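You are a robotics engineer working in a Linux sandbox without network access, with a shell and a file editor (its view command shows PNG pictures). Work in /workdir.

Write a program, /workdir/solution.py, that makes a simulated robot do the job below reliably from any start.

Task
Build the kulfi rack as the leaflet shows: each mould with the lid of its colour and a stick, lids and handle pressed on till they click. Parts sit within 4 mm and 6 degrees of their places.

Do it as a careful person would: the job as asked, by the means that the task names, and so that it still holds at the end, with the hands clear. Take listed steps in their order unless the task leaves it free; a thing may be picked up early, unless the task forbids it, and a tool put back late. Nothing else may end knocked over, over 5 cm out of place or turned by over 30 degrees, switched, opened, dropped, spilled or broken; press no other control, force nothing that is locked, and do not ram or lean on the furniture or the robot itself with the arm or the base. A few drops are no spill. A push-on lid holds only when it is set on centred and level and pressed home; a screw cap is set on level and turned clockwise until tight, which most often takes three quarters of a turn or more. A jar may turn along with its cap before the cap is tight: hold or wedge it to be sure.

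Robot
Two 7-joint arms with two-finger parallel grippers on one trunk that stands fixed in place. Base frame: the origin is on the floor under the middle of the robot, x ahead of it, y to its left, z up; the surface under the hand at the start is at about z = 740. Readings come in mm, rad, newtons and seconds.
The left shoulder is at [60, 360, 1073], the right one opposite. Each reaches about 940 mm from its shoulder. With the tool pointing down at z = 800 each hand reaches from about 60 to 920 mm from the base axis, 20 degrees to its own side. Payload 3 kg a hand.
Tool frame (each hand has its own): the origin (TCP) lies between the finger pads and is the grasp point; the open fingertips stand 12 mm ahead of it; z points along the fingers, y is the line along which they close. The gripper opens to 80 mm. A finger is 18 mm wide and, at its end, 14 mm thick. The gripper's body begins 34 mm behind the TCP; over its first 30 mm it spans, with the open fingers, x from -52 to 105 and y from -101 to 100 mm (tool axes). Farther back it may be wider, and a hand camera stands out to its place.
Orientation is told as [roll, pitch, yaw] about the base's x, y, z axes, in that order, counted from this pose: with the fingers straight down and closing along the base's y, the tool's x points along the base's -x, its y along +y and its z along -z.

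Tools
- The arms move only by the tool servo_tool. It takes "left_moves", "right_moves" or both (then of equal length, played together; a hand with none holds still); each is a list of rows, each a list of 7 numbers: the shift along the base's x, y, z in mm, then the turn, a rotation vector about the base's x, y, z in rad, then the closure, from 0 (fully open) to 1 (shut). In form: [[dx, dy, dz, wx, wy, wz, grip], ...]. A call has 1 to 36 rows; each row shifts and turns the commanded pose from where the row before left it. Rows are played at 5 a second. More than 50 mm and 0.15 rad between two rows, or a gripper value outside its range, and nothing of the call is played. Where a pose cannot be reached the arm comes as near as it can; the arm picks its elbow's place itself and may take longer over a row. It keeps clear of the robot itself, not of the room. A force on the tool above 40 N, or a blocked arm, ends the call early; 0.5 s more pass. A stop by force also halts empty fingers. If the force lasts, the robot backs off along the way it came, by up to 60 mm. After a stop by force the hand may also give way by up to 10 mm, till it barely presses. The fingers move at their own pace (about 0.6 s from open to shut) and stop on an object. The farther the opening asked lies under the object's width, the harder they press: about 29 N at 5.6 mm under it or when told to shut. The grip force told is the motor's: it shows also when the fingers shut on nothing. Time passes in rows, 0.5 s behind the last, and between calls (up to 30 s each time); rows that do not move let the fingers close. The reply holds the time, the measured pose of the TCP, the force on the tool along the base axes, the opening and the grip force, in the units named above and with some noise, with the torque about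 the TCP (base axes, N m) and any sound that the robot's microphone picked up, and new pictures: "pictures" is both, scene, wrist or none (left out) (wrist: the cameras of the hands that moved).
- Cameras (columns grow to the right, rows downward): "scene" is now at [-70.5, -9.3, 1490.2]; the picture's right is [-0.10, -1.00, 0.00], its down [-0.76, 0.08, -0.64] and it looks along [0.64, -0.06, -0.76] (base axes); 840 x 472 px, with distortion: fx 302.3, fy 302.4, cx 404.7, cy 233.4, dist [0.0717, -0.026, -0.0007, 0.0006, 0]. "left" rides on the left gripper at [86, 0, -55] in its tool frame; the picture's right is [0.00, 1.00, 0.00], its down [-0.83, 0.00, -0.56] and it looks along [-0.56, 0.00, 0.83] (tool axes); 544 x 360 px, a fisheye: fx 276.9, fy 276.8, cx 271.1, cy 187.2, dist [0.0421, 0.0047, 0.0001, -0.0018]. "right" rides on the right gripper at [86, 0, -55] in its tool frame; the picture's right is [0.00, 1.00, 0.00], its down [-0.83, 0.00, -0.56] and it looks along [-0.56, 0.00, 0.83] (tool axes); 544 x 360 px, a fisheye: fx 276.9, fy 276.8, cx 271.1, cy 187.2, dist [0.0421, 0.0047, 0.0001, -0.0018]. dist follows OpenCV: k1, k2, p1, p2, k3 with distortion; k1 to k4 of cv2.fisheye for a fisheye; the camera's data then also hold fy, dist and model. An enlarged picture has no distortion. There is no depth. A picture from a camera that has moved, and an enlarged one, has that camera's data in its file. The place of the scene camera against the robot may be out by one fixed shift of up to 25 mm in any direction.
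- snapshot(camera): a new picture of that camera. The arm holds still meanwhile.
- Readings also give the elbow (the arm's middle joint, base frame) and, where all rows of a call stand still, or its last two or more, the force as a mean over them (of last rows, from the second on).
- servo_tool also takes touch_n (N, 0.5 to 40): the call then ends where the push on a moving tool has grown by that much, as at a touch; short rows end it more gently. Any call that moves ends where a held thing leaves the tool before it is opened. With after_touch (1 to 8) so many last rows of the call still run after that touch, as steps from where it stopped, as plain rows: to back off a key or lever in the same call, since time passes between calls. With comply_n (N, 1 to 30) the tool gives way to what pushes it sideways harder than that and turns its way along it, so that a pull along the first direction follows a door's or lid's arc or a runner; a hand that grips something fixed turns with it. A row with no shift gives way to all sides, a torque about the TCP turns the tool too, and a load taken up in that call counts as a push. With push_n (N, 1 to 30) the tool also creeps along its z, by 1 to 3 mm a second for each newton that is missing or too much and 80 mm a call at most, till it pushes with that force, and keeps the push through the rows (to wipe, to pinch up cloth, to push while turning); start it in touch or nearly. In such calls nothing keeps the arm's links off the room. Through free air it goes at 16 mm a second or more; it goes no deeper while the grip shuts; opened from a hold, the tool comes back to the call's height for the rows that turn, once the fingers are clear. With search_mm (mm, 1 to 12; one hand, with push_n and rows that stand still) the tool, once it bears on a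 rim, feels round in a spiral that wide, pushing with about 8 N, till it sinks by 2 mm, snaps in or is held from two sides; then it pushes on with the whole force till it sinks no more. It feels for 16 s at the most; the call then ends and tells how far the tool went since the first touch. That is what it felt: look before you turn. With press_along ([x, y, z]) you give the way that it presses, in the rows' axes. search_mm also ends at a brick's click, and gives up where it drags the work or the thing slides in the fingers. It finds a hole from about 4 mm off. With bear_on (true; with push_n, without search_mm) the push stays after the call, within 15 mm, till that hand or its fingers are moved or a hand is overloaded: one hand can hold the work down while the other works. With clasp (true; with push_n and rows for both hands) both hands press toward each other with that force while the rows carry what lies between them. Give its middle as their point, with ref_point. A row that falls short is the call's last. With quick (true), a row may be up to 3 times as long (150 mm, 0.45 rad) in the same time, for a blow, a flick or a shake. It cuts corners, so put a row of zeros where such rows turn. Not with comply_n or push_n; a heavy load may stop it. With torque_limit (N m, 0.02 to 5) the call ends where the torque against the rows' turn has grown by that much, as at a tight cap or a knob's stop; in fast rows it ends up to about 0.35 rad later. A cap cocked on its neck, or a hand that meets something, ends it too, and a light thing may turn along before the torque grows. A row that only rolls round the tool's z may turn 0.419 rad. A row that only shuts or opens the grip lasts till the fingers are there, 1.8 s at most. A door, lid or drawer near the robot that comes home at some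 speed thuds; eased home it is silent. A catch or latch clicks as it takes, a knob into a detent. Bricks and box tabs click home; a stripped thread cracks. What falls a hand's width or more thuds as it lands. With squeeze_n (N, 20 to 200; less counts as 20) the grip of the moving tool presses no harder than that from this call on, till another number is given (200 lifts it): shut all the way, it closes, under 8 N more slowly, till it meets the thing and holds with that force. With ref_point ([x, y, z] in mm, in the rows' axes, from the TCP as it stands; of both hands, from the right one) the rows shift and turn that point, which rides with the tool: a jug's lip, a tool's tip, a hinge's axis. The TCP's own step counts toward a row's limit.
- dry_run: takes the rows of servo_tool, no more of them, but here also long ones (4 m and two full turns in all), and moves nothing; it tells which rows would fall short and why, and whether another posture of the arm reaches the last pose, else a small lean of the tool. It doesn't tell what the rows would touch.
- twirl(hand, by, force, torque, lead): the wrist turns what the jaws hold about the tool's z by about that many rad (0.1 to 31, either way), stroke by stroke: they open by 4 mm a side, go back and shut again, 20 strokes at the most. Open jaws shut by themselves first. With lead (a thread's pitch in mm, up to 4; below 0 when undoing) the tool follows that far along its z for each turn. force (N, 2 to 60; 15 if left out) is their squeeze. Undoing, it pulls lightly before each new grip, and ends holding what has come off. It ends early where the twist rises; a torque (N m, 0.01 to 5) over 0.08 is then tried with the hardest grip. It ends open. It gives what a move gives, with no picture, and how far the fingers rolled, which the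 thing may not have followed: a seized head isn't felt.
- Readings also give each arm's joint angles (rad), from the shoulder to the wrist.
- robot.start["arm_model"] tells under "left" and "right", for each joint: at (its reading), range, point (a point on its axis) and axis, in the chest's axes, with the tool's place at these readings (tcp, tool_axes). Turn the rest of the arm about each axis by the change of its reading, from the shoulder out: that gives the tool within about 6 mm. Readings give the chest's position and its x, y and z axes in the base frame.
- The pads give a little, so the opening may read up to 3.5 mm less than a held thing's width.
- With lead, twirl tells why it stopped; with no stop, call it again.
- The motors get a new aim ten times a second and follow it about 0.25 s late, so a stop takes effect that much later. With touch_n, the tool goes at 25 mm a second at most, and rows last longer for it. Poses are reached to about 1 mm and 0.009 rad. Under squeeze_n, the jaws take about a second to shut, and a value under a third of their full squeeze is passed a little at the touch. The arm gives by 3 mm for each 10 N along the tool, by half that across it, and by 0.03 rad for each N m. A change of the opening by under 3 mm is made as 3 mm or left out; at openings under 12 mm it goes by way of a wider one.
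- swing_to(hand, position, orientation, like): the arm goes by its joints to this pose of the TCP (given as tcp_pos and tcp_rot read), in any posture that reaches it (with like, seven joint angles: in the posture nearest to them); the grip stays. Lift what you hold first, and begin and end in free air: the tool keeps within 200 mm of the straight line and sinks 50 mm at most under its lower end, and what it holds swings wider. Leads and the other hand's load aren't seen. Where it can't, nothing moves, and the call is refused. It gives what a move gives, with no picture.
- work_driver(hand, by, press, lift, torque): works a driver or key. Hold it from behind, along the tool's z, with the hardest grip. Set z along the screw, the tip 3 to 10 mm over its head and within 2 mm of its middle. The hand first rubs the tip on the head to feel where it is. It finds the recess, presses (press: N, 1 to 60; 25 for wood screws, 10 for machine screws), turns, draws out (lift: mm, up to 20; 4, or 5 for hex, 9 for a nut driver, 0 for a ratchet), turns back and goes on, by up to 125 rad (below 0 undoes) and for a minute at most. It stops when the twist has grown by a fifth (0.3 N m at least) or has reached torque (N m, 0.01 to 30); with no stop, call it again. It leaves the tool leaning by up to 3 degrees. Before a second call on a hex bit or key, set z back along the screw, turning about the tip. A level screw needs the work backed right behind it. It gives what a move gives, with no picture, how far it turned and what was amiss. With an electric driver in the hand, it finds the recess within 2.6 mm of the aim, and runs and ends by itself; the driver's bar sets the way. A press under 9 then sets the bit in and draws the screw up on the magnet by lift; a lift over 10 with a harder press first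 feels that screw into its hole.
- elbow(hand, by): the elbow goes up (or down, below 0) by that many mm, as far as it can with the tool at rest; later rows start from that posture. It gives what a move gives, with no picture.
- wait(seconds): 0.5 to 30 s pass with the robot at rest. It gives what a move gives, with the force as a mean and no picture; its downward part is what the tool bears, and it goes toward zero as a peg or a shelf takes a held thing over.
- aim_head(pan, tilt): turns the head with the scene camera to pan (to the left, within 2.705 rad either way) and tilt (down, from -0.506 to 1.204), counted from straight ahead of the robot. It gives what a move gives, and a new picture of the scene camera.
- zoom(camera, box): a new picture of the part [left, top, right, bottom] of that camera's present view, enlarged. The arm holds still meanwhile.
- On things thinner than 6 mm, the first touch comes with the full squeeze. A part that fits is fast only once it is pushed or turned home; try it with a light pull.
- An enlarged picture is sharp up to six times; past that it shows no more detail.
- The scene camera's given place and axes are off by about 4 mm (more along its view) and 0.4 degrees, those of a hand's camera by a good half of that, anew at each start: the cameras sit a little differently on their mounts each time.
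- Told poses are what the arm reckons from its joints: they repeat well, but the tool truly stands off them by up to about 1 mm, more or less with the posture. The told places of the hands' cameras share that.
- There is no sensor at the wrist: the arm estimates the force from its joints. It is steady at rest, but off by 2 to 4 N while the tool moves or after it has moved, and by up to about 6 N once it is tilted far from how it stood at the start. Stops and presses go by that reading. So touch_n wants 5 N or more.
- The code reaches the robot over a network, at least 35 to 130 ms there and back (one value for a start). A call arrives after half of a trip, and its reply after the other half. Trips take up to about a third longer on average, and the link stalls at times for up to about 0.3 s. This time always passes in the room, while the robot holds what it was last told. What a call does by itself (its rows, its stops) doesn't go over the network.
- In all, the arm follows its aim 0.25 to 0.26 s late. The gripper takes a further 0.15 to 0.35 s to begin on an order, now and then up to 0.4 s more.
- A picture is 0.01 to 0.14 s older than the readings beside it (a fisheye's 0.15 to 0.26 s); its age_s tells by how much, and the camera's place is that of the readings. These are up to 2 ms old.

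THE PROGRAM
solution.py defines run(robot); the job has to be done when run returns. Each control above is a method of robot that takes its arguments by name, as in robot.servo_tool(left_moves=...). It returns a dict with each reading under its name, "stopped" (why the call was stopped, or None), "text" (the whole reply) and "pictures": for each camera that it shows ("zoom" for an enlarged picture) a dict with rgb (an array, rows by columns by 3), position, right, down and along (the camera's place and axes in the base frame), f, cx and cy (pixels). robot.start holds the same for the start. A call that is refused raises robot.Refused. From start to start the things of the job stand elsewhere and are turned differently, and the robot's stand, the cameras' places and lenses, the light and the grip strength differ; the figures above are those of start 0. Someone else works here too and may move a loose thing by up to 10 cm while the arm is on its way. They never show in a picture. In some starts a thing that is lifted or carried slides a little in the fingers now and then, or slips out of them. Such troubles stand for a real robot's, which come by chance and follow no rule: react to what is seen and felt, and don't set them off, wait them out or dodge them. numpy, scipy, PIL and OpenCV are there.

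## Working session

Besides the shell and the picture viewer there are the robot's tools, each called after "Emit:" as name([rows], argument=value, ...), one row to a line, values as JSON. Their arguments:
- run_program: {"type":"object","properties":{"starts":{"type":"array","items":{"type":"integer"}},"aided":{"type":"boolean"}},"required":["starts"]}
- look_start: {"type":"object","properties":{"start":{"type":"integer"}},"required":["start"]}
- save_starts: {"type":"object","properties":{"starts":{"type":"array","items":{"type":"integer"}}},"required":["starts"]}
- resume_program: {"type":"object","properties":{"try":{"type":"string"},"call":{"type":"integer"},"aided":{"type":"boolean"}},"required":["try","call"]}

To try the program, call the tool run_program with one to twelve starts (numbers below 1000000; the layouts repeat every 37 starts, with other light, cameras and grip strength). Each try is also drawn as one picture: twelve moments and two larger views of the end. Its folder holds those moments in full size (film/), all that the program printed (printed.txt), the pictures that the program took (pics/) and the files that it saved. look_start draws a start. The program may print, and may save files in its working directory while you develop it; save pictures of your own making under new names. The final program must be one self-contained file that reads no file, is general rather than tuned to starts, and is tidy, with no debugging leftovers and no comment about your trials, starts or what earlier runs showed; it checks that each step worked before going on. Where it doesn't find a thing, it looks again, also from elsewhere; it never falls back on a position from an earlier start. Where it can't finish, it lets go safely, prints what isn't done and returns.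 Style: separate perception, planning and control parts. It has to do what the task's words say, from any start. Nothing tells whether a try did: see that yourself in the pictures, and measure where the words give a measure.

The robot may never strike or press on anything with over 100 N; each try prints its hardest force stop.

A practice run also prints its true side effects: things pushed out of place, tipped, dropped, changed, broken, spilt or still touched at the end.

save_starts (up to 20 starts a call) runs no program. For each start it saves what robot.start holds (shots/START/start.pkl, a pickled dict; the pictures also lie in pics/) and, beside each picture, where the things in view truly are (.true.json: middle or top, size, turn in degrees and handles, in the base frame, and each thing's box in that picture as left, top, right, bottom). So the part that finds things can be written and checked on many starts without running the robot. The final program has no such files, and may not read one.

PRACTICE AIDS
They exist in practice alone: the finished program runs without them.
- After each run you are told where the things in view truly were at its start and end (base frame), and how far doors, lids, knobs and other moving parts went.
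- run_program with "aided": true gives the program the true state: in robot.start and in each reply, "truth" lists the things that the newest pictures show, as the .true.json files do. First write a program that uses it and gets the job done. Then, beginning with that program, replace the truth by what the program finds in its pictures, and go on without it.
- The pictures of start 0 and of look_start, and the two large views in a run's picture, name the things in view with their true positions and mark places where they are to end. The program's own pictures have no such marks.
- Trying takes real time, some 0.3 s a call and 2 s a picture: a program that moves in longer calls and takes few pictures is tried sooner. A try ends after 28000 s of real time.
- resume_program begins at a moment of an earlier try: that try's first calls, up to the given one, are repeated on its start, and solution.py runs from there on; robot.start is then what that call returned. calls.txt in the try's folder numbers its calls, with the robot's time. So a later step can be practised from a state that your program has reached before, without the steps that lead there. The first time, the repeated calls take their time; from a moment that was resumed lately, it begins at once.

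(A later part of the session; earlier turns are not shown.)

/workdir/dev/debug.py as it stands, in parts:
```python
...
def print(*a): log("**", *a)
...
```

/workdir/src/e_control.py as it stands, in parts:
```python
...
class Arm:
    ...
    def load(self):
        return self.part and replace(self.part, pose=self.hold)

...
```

```bash
cd /workdir/runs; sed -n 1,75p 021_start5/log.txt | cut -c1-170; grep -A14 "STEP handle" 021_start5/log.txt | cut -c1-170 | head -40; tail -1 021_start*/log.txt
```

```text
    1    #1 l 3  [ 618.1  170.6 1130. ] [0. 0. 0.] F [ 0.1 -0.6  1.5] gap 80.1
    7    #3 l 24  [ 249.9  559.2 1159.6] [0. 0. 0.] F [-0.6 -0.8  0.8] gap 80.1
    8    #4 r 4  [ 585.2 -272.1 1130.3] [0. 0. 0.] F [-0.3  1.   0.9] gap 80.1
   13    #6 r 20  [ 249.7 -560.9 1159.3] [0.  0.1 0. ] F [-0.1  1.5  1.5] gap 80.1
   14    #7 aim_head
   14  fit0 find deck q0.90 d [-12.8   4.7  18.5] lean 0.0 dyaw 2.9 ERR [  3.2 -12.3  19. ] tilt 0
   14  fit1 sketch deck q0.82 d [-0.9  0.3  0.4] lean 0.5 dyaw -0.1 ERR [  2.3 -12.   19.4] tilt 0
   14  fit2 find base q0.75 d [-9.3  1.8 -0.1] lean 0.1 dyaw -0.6 ERR [  2.7 -11.6  -0.1] tilt 0
   14  fit3 find leaflet q0.74 d [-4.5  3.8  1.9] lean 0.1 dyaw 2.2
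   14  fit4 find leaflet q0.37 d [-8.8  3.   0. ] lean 0.1 dyaw -1.7
   14  fit5 find holder q0.27 d [-11.1  -6.4   0. ] lean 0.1 dyaw 6.7
   14  fit6 find holder q0.26 d [-1.9 -7.2 -0. ] lean 0.0 dyaw 3.3
   14  fit7 find holder q0.20 d [ 7.1 -9.6  0. ] lean 0.0 dyaw -0.4
   14  fit8 find holder q0.19 d [-1.5  5.   0. ] lean 0.0 dyaw -5.9
   14  fit9 find holder q0.23 d [5.6 7.9 0. ] lean 0.0 dyaw -1.4
   14  fit10 find holder q0.25 d [-7.6 -9.8 -0. ] lean 0.1 dyaw 3.0
   14  fit11 find holder q0.34 d [ 8.9 -4.  -0.1] lean 0.0 dyaw 6.7
   14  fit12 find holder q0.74 d [4.9 2.5 0.1] lean 0.2 dyaw 9.6
   14  fit13 find holder q0.36 d [ 5.1 -8.2 -0. ] lean 0.0 dyaw 9.1
   14  fit14 find holder q0.74 d [ 1.8 -0.1  0. ] lean 0.2 dyaw 12.4
   14  fit15 find orange mould q0.65 d [4.4 3.4 0.1] lean 0.1 dyaw 0.0 ERR [  1.6 -11.3   0.6] tilt 0
   14  fit16 find orange mould q0.36 d [-3.   6.5  0.1] lean 0.0 dyaw 0.0 ERR [-187.8 -519.1    0.6] tilt 0
   14  fit17 find orange mould q0.67 d [4.6 3.1 0.1] lean 0.0 dyaw -0.0 ERR [  1.8 -11.6   0.6] tilt 0
   14  fit18 find orange mould q0.38 d [-2.5  7.3  0.1] lean 0.1 dyaw -0.0 ERR [-187.3 -518.3    0.6] tilt 0
   14  fit19 find orange mould q0.38 d [-9.3  2.2 -0. ] lean 0.0 dyaw -0.0 ERR [ 138.4 -316.9    0.5] tilt 0
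   14  fit20 find orange mould q0.24 d [-9.9 -4.  -0. ] lean 0.0 dyaw -0.0 ERR [-173.7 -522.6    0.5] tilt 0
   14  fit21 find green mould q0.30 d [-7.4 -1.8  0. ] lean 0.0 dyaw -0.0 ERR [-273.7  233.     0.5] tilt 0
   14  fit22 find green mould q0.33 d [ 0.6  8.2 -0. ] lean 0.0 dyaw 0.0 ERR [-199.2  243.1    0.5] tilt 0
   14  fit23 find green mould q0.66 d [ 7.5  1.6 -0.1] lean 0.0 dyaw -0.0 ERR [  0.2 -12.    0.4] tilt 0
   14  fit24 find green mould q0.30 d [-1.7 -6.6  0. ] lean 0.0 dyaw -0.0 ERR [-78.9 224.7   0.5] tilt 0
   14  fit25 find green mould q0.37 d [-4.1  6.6  0.1] lean 0.0 dyaw 0.0 ERR [-273.9 -500.6    0.6] tilt 0
   14  fit26 find green mould q0.67 d [ 7.9  1.8 -0.1] lean 0.0 dyaw -0.0 ERR [  0.6 -11.8   0.4] tilt 0
   14  fit27 find green mould q0.41 d [-4.   6.   0.1] lean 0.1 dyaw 0.0 ERR [-273.8 -501.2    0.6] tilt 0
   14  fit28 find green mould q0.31 d [-13.8  -5.8   0. ] lean 0.0 dyaw -0.0 ERR [-266.1 -502.4    0.5] tilt 0
   14  fit29 find green mould q0.37 d [ 4.6 -7.7 -0. ] lean 0.0 dyaw -0.0 ERR [  46.3 -406.3    0.5] tilt 0
   14  fit30 find pink mould q0.69 d [8.5 1.1 0.1] lean 0.1 dyaw 0.0 ERR [  1.8 -12.    0.6] tilt 0
   14  fit31 find pink mould q0.70 d [5.  4.7 0.1] lean 0.1 dyaw 0.0 ERR [  1.7 -12.    0.6] tilt 0
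   14  fit32 find pink mould q0.36 d [-4.7  2.7  0.1] lean 0.1 dyaw -0.0 ERR [   9.5 -521.4    0.6] tilt 0
   14  fit33 find pink mould q0.40 d [-4.4 -1.   0.1] lean 0.1 dyaw -0.0 ERR [   9.8 -521.7    0.6] tilt 0
   14  fit34 find pink mould q0.37 d [-9.9  9.4 -0. ] lean 0.0 dyaw -0.0 ERR [ 235.3 -381.7    0.5] tilt 0
   14  fit35 find pink mould q0.36 d [-7.5 12.5  0. ] lean 0.0 dyaw -0.0 ERR [  17.2 -525.6    0.5] tilt 0
   14  fit36 find pink mould q0.28 d [ 0.5 -7.9  0. ] lean 0.0 dyaw -0.0 ERR [  35.7 -528.6    0.5] tilt 0
   14  fit37 find pink mould q0.53 d [-8.2 -0.9 -0. ] lean 0.0 dyaw -0.0 ERR [ 261.5 -178.6    0.5] tilt 0
   14  fit38 find purple mould q0.61 d [ 4.5  1.7 -0. ] lean 0.1 dyaw 0.0 ERR [ -0.2 -12.    0.5] tilt 0
   14  fit39 find purple mould q0.42 d [-6.8  2.7  0.1] lean 0.1 dyaw -0.0 ERR [ -92.1 -539.5    0.6] tilt 0
   14  fit40 find purple mould q0.62 d [ 4.5  1.6 -0. ] lean 0.1 dyaw 0.0 ERR [ -0.2 -12.    0.5] tilt 0
   14  fit41 find purple mould q0.42 d [-6.8  6.1  0.1] lean 0.1 dyaw -0.0 ERR [ -92.1 -539.5    0.6] tilt 0
   14  fit42 find purple mould q0.27 d [ -4.4 -10.    0. ] lean 0.0 dyaw -0.0 ERR [ -72.2 -545.2    0.5] tilt 0
   14  fit43 find purple mould q0.40 d [-0.  -3.8 -0.1] lean 0.0 dyaw 0.0 ERR [ 124.7 -518.     0.4] tilt 0
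   14  fit44 find orange lid q0.41 d [ 9.2 -0.8  0. ] lean 0.0 dyaw 0.0 ERR [229.  777.6   0.5] tilt 0
   14  fit45 find orange lid q0.39 d [ 7.9 -3.   0. ] lean 0.0 dyaw 0.0 ERR [220.6 691.4   0.5] tilt 0
   14  fit46 find orange lid q0.34 d [-1.2  7.4 -0. ] lean 0.0 dyaw 0.0 ERR [117.1 701.8   0.5] tilt 0
   14  fit47 find orange lid q0.31 d [-1.7  7.2  0. ] lean 0.0 dyaw 0.0 ERR [ 39.5 701.5   0.5] tilt 0
   14  fit48 find orange lid q0.36 d [ 5.   3.1 -0. ] lean 0.0 dyaw 0.0 ERR [165.2 764.    0.5] tilt 0
   14  fit49 find orange lid q0.33 d [8.3 1.5 0. ] lean 0.0 dyaw -0.0 ERR [102.  762.4   0.5] tilt 0
   14  fit50 find orange lid q0.81 d [4.1 0.1 0.1] lean 0.1 dyaw -0.0 ERR [  3.3 -12.6   0.6] tilt 0
   14  fit51 find orange lid q0.35 d [-1.8  6.4  0. ] lean 0.0 dyaw -0.0 ERR [116.4 700.8   0.5] tilt 0
   14  fit52 find orange lid q0.39 d [ 3.1 -0.5 -0. ] lean 0.0 dyaw -0.0 ERR [215.8 693.9   0.5] tilt 0
   14  fit53 find orange lid q0.32 d [-1.6  6.5 -0. ] lean 0.0 dyaw 0.0 ERR [ 39.6 700.8   0.5] tilt 0
   14  fit54 find orange lid q0.38 d [ 9.1 -0.7  0. ] lean 0.0 dyaw 0.0 ERR [228.8 777.6   0.5] tilt 0
   14  fit55 find orange lid q0.82 d [4.1 0.1 0.1] lean 0.1 dyaw 0.0 ERR [  3.3 -12.5   0.6] tilt 0
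   14  fit56 find green lid q0.32 d [1.8 4.1 0. ] lean 0.0 dyaw -0.0 ERR [206.5 790.    0.5] tilt 0
   14  fit57 find green lid q0.39 d [-8.6  1.7 -0. ] lean 0.0 dyaw 0.0 ERR [ 73.6 805.1   0.5] tilt 0
   14  fit58 find green lid q0.36 d [11.5  5.5  0. ] lean 0.0 dyaw -0.0 ERR [ 13.2 794.8   0.5] tilt 0
   14  fit59 find green lid q0.33 d [ 4.7 -4.4 -0. ] lean 0.0 dyaw -0.0 ERR [ 73.  781.5   0.5] tilt 0
   14  fit60 find green lid q0.31 d [-1.8 -2.7 -0. ] lean 0.0 dyaw -0.0 ERR [213.5 800.7   0.5] tilt 0
   14  fit61 find green lid q0.71 d [-14.1  -7.7   0. ] lean 0.0 dyaw 0.0 ERR [309.6 533.1   0.5] tilt 0
   14  fit62 find green lid q0.84 d [5.  0.2 0.1] lean 0.0 dyaw 0.0 ERR [  3.2 -12.    0.6] tilt 0
   14  fit63 find green lid q0.86 d [4.9 3.7 0.1] lean 0.0 dyaw -0.0 ERR [  3.1 -11.9   0.6] tilt 0
   14  fit64 find pink lid q0.38 d [-8.4  3.8 -0. ] lean 0.0 dyaw 0.0 ERR [  3.9 558.2   0.5] tilt 0
   14  fit65 find pink lid q0.28 d [ 2.9  6.1 -0. ] lean 0.0 dyaw 0.0 ERR [ -5.9 535.9   0.5] tilt 0
   14  fit66 find pink lid q0.22 d [  7. -13.   0.] lean 0.0 dyaw -0.0 ERR [-19.2 551.9   0.5] tilt 0
   14  fit67 find pink lid q0.37 d [  2.2 -12.7  -0. ] lean 0.0 dyaw -0.0 ERR [  3.9 559.1   0.5] tilt 0
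   14  fit68 find pink lid q0.81 d [2.3 3.4 0.1] lean 0.1 dyaw 0.0 ERR [  4.  -12.8   0.6] tilt 0
   14  fit69 find pink lid q0.80 d [2.4 3.4 0.1] lean 0.1 dyaw -0.0 ERR [  4.1 -12.7   0.6] tilt 0
  663 STEP handle l+0:2 [464.9  15.9 803.7]
  669    #376 l 24  [593.3 193.2 975. ] [ -0.4  -0.3 -60.1] F [-1.1  0.7  1. ] gap 79.7
  669  fit160 sight post q0.60 d [-1.1  1.5 -0. ] lean 0.0 dyaw -0.0 ERR [-1.5  0.9 -0. ] tilt 0
  672    #379 l 12  [559.1 -41.7 974.7] [ -0.2  -0.3 -79.8] F [-1.6  0.   0.6] gap 79.7
  672  fit161 sight post q0.00 d [0. 0. 0.] lean 0.0 dyaw 0.0 ERR [-0.8 -0.3 -0.1] tilt 0
  672 ** handle: the post is not where it was
  672 ** locate base [589.2  39.1 756.9]
  675    #381 wait
  677    #383 l 8  [582.3  79.  975. ] [  0.    0.1 -79.9] F [-0.4 -0.2  2. ] gap 79.7
  677  fit162 guess base q0.58 d [-0.4  0.6 -0.4] lean 0.3 dyaw 0.0 ERR [-1.   0.6 -0.8] tilt 0
  677  fit163 guess base q0.58 d [-0.4  0.6 -0.4] lean 0.3 dyaw 0.0 ERR [-1.   0.6 -0.8] tilt 0
  677  fit164 find base q0.28 d [ 7.7  5.5 -0. ] lean 0.1 dyaw 5.9 ERR [146.7  67.6  -0. ] tilt 0
  677  fit165 find base q0.49 d [ 5.4 -2.9  0.4] lean 0.2 dyaw 4.7 ERR [ 0.3 -0.8  0.4] tilt 0
  677  fit166 find base q0.27 d [ 4.6  1.9 -0.1] lean 0.0 dyaw -0.2 ERR [143.7  40.   -0.1] tilt 0
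  677  fit167 find base q0.28 d [ 9.9 -9.  -0.1] lean 0.0 dyaw -4.5 ERR [ 137.1 -102.9   -0.1] tilt 0
--
  730 STEP handle l-7:2 [464.9  15.9 803.7]
  735    #407 l 24  [593.3 195.4 974.4] [  0.1  -0.2 -60.1] F [-1.7  0.4  2.2] gap 79.7
  735  fit184 sight post q0.59 d [-0.5 -0.6 -0. ] lean 0.4 dyaw -0.0 ERR [-1.5  1.1 -0. ] tilt 0
  738    #410 l 13  [559.2 -43.7 974.4] [  0.2   0.2 -80.2] F [-0.3 -0.3  0.1] gap 79.7
  738  fit185 sight post q0.81 d [ 0.  -0.1  0. ] lean 3.8 dyaw 0.0 ERR [-1.1 -2.4  0.8] tilt 0
  742    #412 l 10  [465.   15.9 955.7] [  24.2   -6.3 -102.8] F [-0.5 -0.2  0. ] gap 49.8
  742  fit186 sight handle q0.62 d [-0.2  0.  -0.1] lean 0.1 dyaw 0.0
  744    #414 l 7  [465.   16.2 879.8] [  24.2   -6.3 -102.8] F [-1.2  0.8  0.8] gap 35.9
  746    #415 l 6 {'touch_n': 10} [464.6  16.1 851.8] [  24.2   -6.3 -102.8] F [-0.4 -1.1  0.2] gap 35.9
  747    #416 l 2  [464.6  16.1 851.6] [  24.2   -6.3 -102.8] F [-0.5 -1.1  0.2] gap 35.9
  748    #417 l 3  [464.5  16.2 851.7] [  24.2   -6.3 -102.8] F [-0.4 -1.3 -0.1] gap 15.3
  750    #418 l 7  [464.9  16.7 900. ] [  24.2   -6.3 -102.8] F [-2.   0.5 -0.9] gap 15.3
  754    #420 l 14  [589.3  37.8 950.9] [  23.9   -6.4 -103.4] F [-2.2 -0.5  0.1] gap 15.3
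  754  fit187 measure_hold handle q0.51 d [-0.7  0.7  1.5] lean 0.4 dyaw 0.2
  754  fit188 sight green lid q0.46 d [-0.2  1.2  0. ] lean 0.4 dyaw -0.0 ERR [-0.4  0.3 -0.1] tilt 0tail: option used in invalid context -- 1
```

```bash
cd /workdir/runs; grep "STEP\|\*\*" 021_start2/log.txt | cut -c1-170; grep -A32 -m1 "STEP deck" 021_start2/log.txt | cut -c1-200;  grep -B14 -A14 "does not go in" 021_start2/log.txt | cut -c1-230
```

```text
  124 STEP left post l-21:15 [ 577.4 -181.6  781.5]
  169 STEP right post r-28:11 [ 638.2 -142.4  781.5]
  214 STEP deck l-18/:22 [586.7 161.2 764.5]
  231 ** deck: the deck can't be set there as it is held
  231 ** deck: the deck can't be set there as it is held
  231 ** deck: the deck can't be set there as it is held
  244 ** untwist left [ 126.5  -42.4 -113.9  132.8  -67.3   28.2   17.1]
  251 STEP deck l-14/:22 [586.9 162.1 764.8]
  296 STEP orange mould l+7:2 [816.5 248.1 782.4]
  325 STEP green mould l+21:5 [867.4 310.2 782.7]
  360 STEP pink mould l+7:3 [754.6 314.2 782.7]
  392 STEP purple mould l+21:7 [872.9 202.1 782.4]
  426 STEP orange lid l+0:2 [412.4 -72.7 749.6]
  462 STEP green lid l+0:2 [486.5 -15.2 749.6]
  506 ** untwist right [-152.2   81.3  141.4  144.8  -40.9  108.9    5.2]
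  512 STEP pink lid r-7:1 [ 485.  -137.3  749.6]
  546 STEP purple lid r+0:1 [554.5 -74.2 749.6]
  584 STEP orange stick l-21:6 [ 674.1 -166.7  810.4]
  627 STEP green stick r-21:3 [ 583.3 -226.2  810.3]
  669 ** green stick: the stick does not go in
  686 STEP pink stick r-7:1 [ 613.  -206.1  810.4]
  718 STEP purple stick r+0:1 [ 641.8 -186.4  810.4]
  757 STEP handle l+7:2 [618.8 128.4 804.1]
  808 ** The rack is built.
  214 STEP deck l-18/:22 [586.7 161.2 764.5]
  220    #102 l 25  [573.2 174.9 871.3] [ -0.2 -17.4 -45.5] F [-2.5  1.   0.7] gap 50.0
  220  fit108 sight deck q0.87 d [0.2 0.8 0.3] lean 0.1 dyaw 0.0 ERR [0.9 0.1 0.8] tilt 0
  222    #104 l 5  [573.4 176.2 826.4] [ -0.2 -17.4 -45.5] F [-0.8  0.5  1.2] gap 30.0
  226    #105 l 14 {'touch_n': 10} [587.1 161.7 764.7] [ -0.2 -17.4 -45.5] F [-1.4  2.   2.2] gap 30.0
  227    #106 l 2  [586.9 161.7 764.8] [  0.2 -17.8 -45.1] F [-0.6  2.6  1.7] gap 30.0
  228    #107 l 3  [587.  161.7 764.7] [  0.2 -17.7 -45.1] F [-0.5  2.6  1.7] gap 14.3
  231    #108 l 9  [573.3 176.3 826.3] [  0.2 -17.7 -45.1] F [-2.4 -0.7 -2.3] gap 14.3
  231    #109 dry_run left hand would fall short: row 10, 11, 12, 13 (row 10: joint 1 at its end (1 is at the shoulder); short by 4.0 mm and 0.07 rad; another posture of the arm reaches the last pose)
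  231 ** deck: the deck can't be set there as it is held
  231    #110 dry_run left hand would fall short: row 10, 11, 12, 13 (row 10: joint 1 at its end (1 is at the shoulder); short by 4.0 mm and 0.07 rad; another posture of the arm reaches the last pose)
  231 ** deck: the deck can't be set there as it is held
  231    #111 dry_run left hand would fall short: row 10, 11, 12, 13 (row 10: joint 1 at its end (1 is at the shoulder); short by 4.0 mm and 0.07 rad; another posture of the arm reaches the last pose)
  231 ** deck: the deck can't be set there as it is held
  233    #113 l 5  [587.3 161.7 814.5] [  0.2 -17.8 -45.1] F [-1.6  2.1 -1.3] gap 14.3
  233  fit109 measure_hold deck q0.68 d [ 0.3  0.2 -0.4] lean 0.2 dyaw -0.1 ERR [0.4 0.1 0.2] tilt 0
  234    #115 l 2  [586.7 161.8 805.6] [  0.2 -17.7 -45.1] F [-2.3  0.3  0.7] gap 14.3
  236    #116 l 7 {'touch_n': 9} [586.7 161.7 771.2] [  0.2 -17.8 -45.1] F [-1.2 -0.8  0.5] gap 14.3
  238    #117 l 6 {'touch_n': 7} [587.1 161.2 764.7] [  0.2 -17.8 -45.1] F [-2.1 -0.1  0.8] gap 14.3 stopped in row 6 (left hand): TOUCH
  239    #118 l 2  [587.1 161.5 765.7] [  0.2 -17.7 -45.1] F [-2.5 -0.3 -0.1] gap 14.3
  240    #119 l 3  [587.1 161.5 765.8] [  0.2 -17.7 -45.1] F [-2.4 -0.3  0.3] gap 30.2
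  243    #120 l 9  [573.1 175.4 827.3] [  0.2 -17.7 -45.1] F [ 0.1 -0.2  0. ] gap 30.2
  244    #121 l 5  [573.4 175.3 872.2] [  0.2 -17.7 -45.1] F [-1.3 -0.2 -0.8] gap 30.2
  244  fit110 sees_in_place deck q0.86 d [ 0.2 -0.6 -0.2] lean 0.2 dyaw 0.0 ERR [0.2 0.4 0.7] tilt 0
  244 ** untwist left [ 126.5  -42.4 -113.9  132.8  -67.3   28.2   17.1]
  248    #123 l 11  [ 572.8  175.4 1130.6] [  0.2 -17.8 -45.1] F [-1.8 -1.8 -1. ] gap 30.2
  251    #124 swing_to
  251 STEP deck l-14/:22 [586.9 162.1 764.8]
  255    #126 l 14  [576.2 173.8 871.5] [  0.  -14.  -45.2] F [-1.  -0.1  1.2] gap 50.2
  255  fit111 sight deck q0.88 d [ 0.6 -0.4 -0.2] lean 0.1 dyaw 0.1 ERR [0.5 0.6 0.6] tilt 0
  257    #128 l 5  [576.9 173.3 827.5] [  0.  -14.  -45.2] F [-1.6 -1.   1.9] gap 30.2
  261    #129 l 14 {'touch_n': 10} [588.1 162.  764.9] [  0.  -14.  -45.2] F [-1.2  1.6  0.7] gap 30.2
  262    #130 l 2  [588.2 162.1 764.9] [  0.  -14.  -45.2] F [-1.3  1.6  0.8] gap 30.2
  633  fit153 sight holder q0.38 d [-0.5  0.6  0.1] lean 0.3 dyaw 0.1
  633  fit154 sight stick q0.82 d [-1.1 -1.6  0. ] lean 1.7 dyaw -0.0 ERR [-1.3 -0.3 -0.6] tilt 2
  636    #345 r 3  [ 582.4 -229.2  893.7] [  2.  -21.   24.8] F [-1.1  1.3  0. ] gap 22.4
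  638    #346 r 6 {'touch_n': 10} [ 581.9 -228.9  865. ] [  2.  -21.   24.8] F [-1.1  0.9  0.1] gap 22.4
  638    #347 r 2  [ 581.9 -228.9  865.2] [  2.  -21.   24.8] F [-1.   0.9  0. ] gap 22.4
  640    #348 r 3  [ 581.9 -228.9  865.2] [  2.  -21.   24.8] F [-1.   0.9  0.1] gap 4.9
  642    #349 r 7  [ 581.9 -229.1  912.5] [  2.  -21.   24.8] F [-1.1  0.3 -0.9] gap 4.9
  648    #351 r 23  [722.9  87.1 997.3] [  0.1 -21.3  29.8] F [-0.5 -0.3 -0.9] gap 4.6
  648  fit155 measure_hold stick q0.74 d [-1.6 -0.3  0.2] lean 1.1 dyaw 0.0 ERR [-2.9 -0.9 -0.3] tilt 1
  648  fit156 sight green lid q0.64 d [-1.1  0.5  0.2] lean 0.0 dyaw -0.0 ERR [-1.4  0.2  0.2] tilt 0
  649    #353 r 4  [721.8  88.2 969.9] [ -0.3 -22.4  30.4] F [-0.9 -0.1 -0.4] gap 4.6
  650    #354 r 2  [721.9  88.1 969.9] [ -0.3 -22.4  30.4] F [-0.9 -0.1 -0.4] gap 4.6
  652    #355 r 18 {'touch_n': 9} [722.5  88.4 963.2] [ -0.4 -22.3  30.4] F [-2.2 -0.3  0.5] gap 4.6 stopped in row 4 (right hand): TOUCH
  669    #356 r 3 {'push_n': 12, 'search_mm': 4, 'press_along': [0, 0, -1]} [723.8  88.3 963.3] [  0.  -22.7  29.4] F [-1.1  0.9  6.6] gap 4.6 the right tool went since the first touch: [0.8, 0.1, -0.1]
  669 ** green stick: the stick does not go in
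  671    #357 r 6  [722.9  88.7 992.1] [ -0.1 -22.5  29.9] F [-0.4  1.1 -1.3] gap 4.6
  672    #359 r 4  [722.1  87.5 996.4] [ -0.1 -22.5  30.4] F [-0.6  1.4 -1.3] gap 4.6
  672  fit157 measure_hold stick q0.79 d [2.9 1.5 0.1] lean 3.2 dyaw 0.0 ERR [ 0.2  0.4 -0.1] tilt 2
  672  fit158 sight green lid q0.65 d [ 0.4 -0.5  0.2] lean 0.0 dyaw 0.0 ERR [-1.  -0.2  0.5] tilt 0
  674    #361 r 4  [721.5  87.6 969.3] [  0.1 -19.3  30.4] F [-0.9  0.2  0.1] gap 4.6
  678    #362 r 18 {'touch_n': 9} [722.3  88.  881. ] [  0.1 -19.3  30.4] F [-1.4  0.3 -0.5] gap 4.6
  680    #363 r 7 {'touch_n': 9} [722.5  88.  872. ] [  0.1 -19.3  30.4] F [-2.4  0.2  4.9] gap 4.6
  682    #364 r 3  [722.3  88.  872.8] [  0.1 -19.3  30.4] F [-1.6  0.8 -0.2] gap 4.6
  683    #365 r 3  [722.3  88.  872.8] [  0.1 -19.3  30.4] F [-1.5  0.8 -0.1] gap 21.6
  685    #366 r 5  [722.3  87.7 901.5] [  0.1 -19.3  30.4] F [-1.5  0.2 -1.2] gap 21.6
  686    #367 r 3  [722.3  87.8 918.4] [  0.1 -19.3  30.4] F [-1.6  0.4 -0.8] gap 21.6
  686  fit159 sees_in_place stick q0.80 d [-1.1  0.1 -0.2] lean 0.0 dyaw -0.0 ERR [-0.8 -0.1  0.3] tilt 0
  686 STEP pink stick r-7:1 [ 613.  -206.1  810.4]
  691    #370 r 15  [ 612.9 -205.5  910.2] [-0.2 -6.8 47.9] F [-0.3  0.8  0.8] gap 49.7
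```

```bash
cd /workdir/dev; cat > jt.py <<'E'
import pickle,sys,numpy as np
np.set_printoptions(precision=0,suppress=True,linewidth=200)
J=pickle.load(open(f'/workdir/runs/{sys.argv[1]}/joints.pkl','rb')); last={}
a,b=int(sys.argv[2]),int(sys.argv[3])
for n,h,p,rot,q,e,tq,ff in J:
    q=np.degrees(q)
    if a<=n<=b and (h not in last or abs(q-last[h]).max()>12): print(n,h[0],np.array(p),np.degrees(rot),q,np.array(e)); last[h]=q
E
python3 jt.py 021_start2 0 330; python3 fits.py 021_start2 155 157 153 021_start5 161 187 188
```

```text
1 l [ 606.  322. 1130.] [-0. -0.  0.] [  5.  -2.  -1. 112.   0.  70.   4.] [ 130.  355. 1392.]
3 l [ 250.  560. 1160.] [ 0. -0.  0.] [-14. -58. -22. 149. -18.  87. -25.] [-168.  333. 1305.]
4 r [ 497. -207. 1130.] [0. 0. 0.] [ 13. -17.   5. 128.   2.  69.  18.] [  45. -356. 1399.]
6 r [ 250. -560. 1160.] [0. 0. 0.] [ -8. -60. -25. 148. -22.  89. -21.] [-179. -360. 1295.]
12 r [576. 118. 975.] [-0.  0. 80.] [ 37.  32.   7.  87.  -5.  61. -34.] [ 244. -208. 1296.]
15 r [613. 131. 975.] [  0.   0. 140.] [ 31.  41.  15.  73. -11.  67. -94.] [ 278. -203. 1258.]
18 r [545. 143. 976.] [ 0. -0. 20.] [48. 32. -2. 88.  1. 60. 25.] [ 221. -188. 1299.]
21 r [552. 183. 976.] [ -0.   0. -40.] [ 57.  39. -13.  76.   9.  66.  83.] [ 218. -150. 1267.]
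24 r [ 251. -560. 1160.] [ 0. -0. -0.] [ 21. -77. -38. 146. -38. 104.   0.] [-195. -513. 1209.]
26 l [565. 197. 976.] [  0.  -0. -60.] [ 24.   4.  -6. 129.   1.  47. -42.] [ 159.  326. 1382.]
29 l [605. 196. 975.] [   0.    0. -120.] [  19.   10.   -2.  121.    1.   49. -104.] [ 189.  319. 1370.]
32 l [545. 162. 976.] [ 0. -0. -0.] [ 27.   3.  -5. 130.   0.  47.  22.] [ 151.  322. 1384.]
35 l [624. 162. 975.] [  -0.    0. -177.] [  16.   14.    4.  114.   -1.   51. -157.] [ 211.  312. 1358.]
40 l [682. 101. 975.] [  0.   0. -60.] [ 32.  27. -11.  95.   6.  58. -41.] [ 253.  259. 1316.]
45 l [728. 339. 975.] [  0.   0. -40.] [ 19.  27. -19.  97.  10.  58. -45.] [ 272.  318. 1318.]
49 l [477.  25. 975.] [  0.   0. -80.] [ 40.   5.  -1. 128.  -0.  48. -41.] [ 145.  291. 1381.]
55 l [ 595. -143.  975.] [  0.   0. -60.] [ 46.  39.  -3.  76.   2.  65. -18.] [ 247.  175. 1267.]
58 l [ 578. -181.  837.] [ -0. -21. -42.] [51. 45. -5. 95.  6. 19.  1.] [ 242.  145. 1238.]
68 l [791. 152. 835.] [ -0. -21.  15.] [ 39.  52. -26.  89.  15.  27.  27.] [ 311.  204. 1212.]
78 l [ 250.  560. 1160.] [-0. -0.  0.] [ 12. -71. -35. 147. -33.  98.  -6.] [-200.  464. 1242.]
80 r [ 639. -143.  837.] [ -0. -28. -42.] [ 52.  34. -29. 118. -26.  24.  94.] [ 236. -200. 1296.]
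89 r [615. -15. 865.] [  0. -28.  67.] [-20.  45.  48. 117. -39.  14. -17.] [ 327. -391. 1259.]
100 r [ 250. -560. 1160.] [-0.  0.  0.] [-152.   81.  141.  145.  -41.  109.    5.] [-184. -547. 1184.]
102 l [573. 175. 871.] [ -0. -17. -45.] [ 147.  -24. -133.  137.  -32.   14.   -7.] [ 245.  409. 1338.]
104 l [573. 176. 826.] [ -0. -17. -45.] [ 150.  -32. -139.  133.  -50.   12.    7.] [ 279.  425. 1306.]
105 l [587. 162. 765.] [ -0. -17. -45.] [ 143.  -53. -133.  123.  -81.   22.   26.] [ 325.  481. 1220.]
121 l [573. 175. 872.] [  0. -18. -45.] [ 127.  -42. -114.  133.  -67.   28.   17.] [ 262.  506. 1284.]
123 l [ 573.  175. 1131.] [  0. -18. -45.] [100. -42. -70. 124. -41.  59.   3.] [ 170.  532. 1328.]
126 l [576. 174. 872.] [  0. -14. -45.] [  9.  16.  11. 136.  12.  16. -37.] [ 220.  319. 1354.]
129 l [588. 162. 765.] [  0. -14. -45.] [ 11.  34.  10. 129.  10.   5. -37.] [ 297.  301. 1290.]
136 l [648. 113. 902.] [  -0.  -14. -148.] [  -3.   34.   27.   99.   -4.   59. -124.] [ 300.  335. 1293.]
137 l [703.  68. 852.] [ -0. -14. 134.] [   6.   56.   30.   70.  -30.   76. -187.] [ 355.  287. 1192.]
149 l [817. 248. 869.] [  -0.    7. -172.] [  -6.   51.   21.   76.  -23.   50. -152.] [ 356.  363. 1212.]
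159 l [762. 124. 884.] [  -0.    7. -173.] [   2.   46.   23.   83.  -25.   49. -140.] [ 338.  320. 1239.]
168 l [867. 310. 871.] [   0.   21. -177.] [ -10.   54.   19.   76.  -28.   34. -158.] [ 361.  387. 1198.]
176 l [723.  86. 912.] [ -0.  21. -98.] [ 24.  45.   4.  75. -24.  70. -60.] [ 314.  240. 1240.]
189 l [754. 314. 869.] [  0.   7. -54.] [  4.  42.   1.  87.  -7.  56. -45.] [ 331.  338. 1255.]
197 l [684.  50. 910.] [  0.   7. -97.] [ 19.  38.  11.  88. -15.  58. -61.] [ 298.  261. 1274.]
209 l [872. 202. 871.] [  0.  21. 177.] [  -3.   59.   22.   67.  -32.   39. -155.] [ 371.  348. 1172.]
217 l [644.  11. 911.] [  -0.   21. -105.] [ 27.  38.  10.  87. -29.  66. -55.] [ 283.  229. 1273.]
228 l [412. -74. 809.] [ -0.   0. -99.] [ 31.  29.  19. 124. -18.  30. -36.] [ 235.  223. 1312.]
236 l [762. 124. 891.] [  0.   0. -98.] [  8.  47.  14.  77. -12.  58. -73.] [ 339.  299. 1232.]
250 l [487. -15. 808.] [-0. -0. 21.] [ 41.  28.   1. 123.  -1.  28.  62.] [ 228.  214. 1312.]
258 l [723.  87. 890.] [ 0. -0. 23.] [25. 41. -3. 85.  3. 54. 44.] [ 307.  250. 1257.]
271 l [ 250.  560. 1160.] [0. 0. 0.] [ -4. -62. -28. 148. -24.  91. -18.] [-187.  383. 1285.]
275 r [ 486. -138.  810.] [ 0. -7. 53.] [ 17.  18.  10. 144.   1.  12. -28.] [ 226. -296. 1347.]
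283 r [684.  49. 891.] [-0. -7. 52.] [ 27.  44.   8.  83.  -4.  47. -18.] [ 302. -225. 1245.]
297 r [555. -74. 809.] [-0. -0. 45.] [ 25.  29.   5. 122.  -5.  29. -11.] [ 261. -260. 1310.]
305 r [645.  12. 890.] [-0. -0. 45.] [ 27.  37.   6.  93.  -5.  50. -10.] [ 283. -236. 1276.]
317 r [ 249. -560. 1159.] [ 0. -0.  0.] [-13. -59. -22. 149. -19.  88. -25.] [-172. -337. 1302.]
319 l [ 674. -167.  910.] [ -0. -21.  -5.] [ 37.  51.   8.  70. -26.  45.  53.] [ 289.  172. 1210.]
329 l [763. 124. 998.] [ -0. -21.  -7.] [ 10.  29.  10.  96. -15.  36.  21.] [ 279.  307. 1310.]
```

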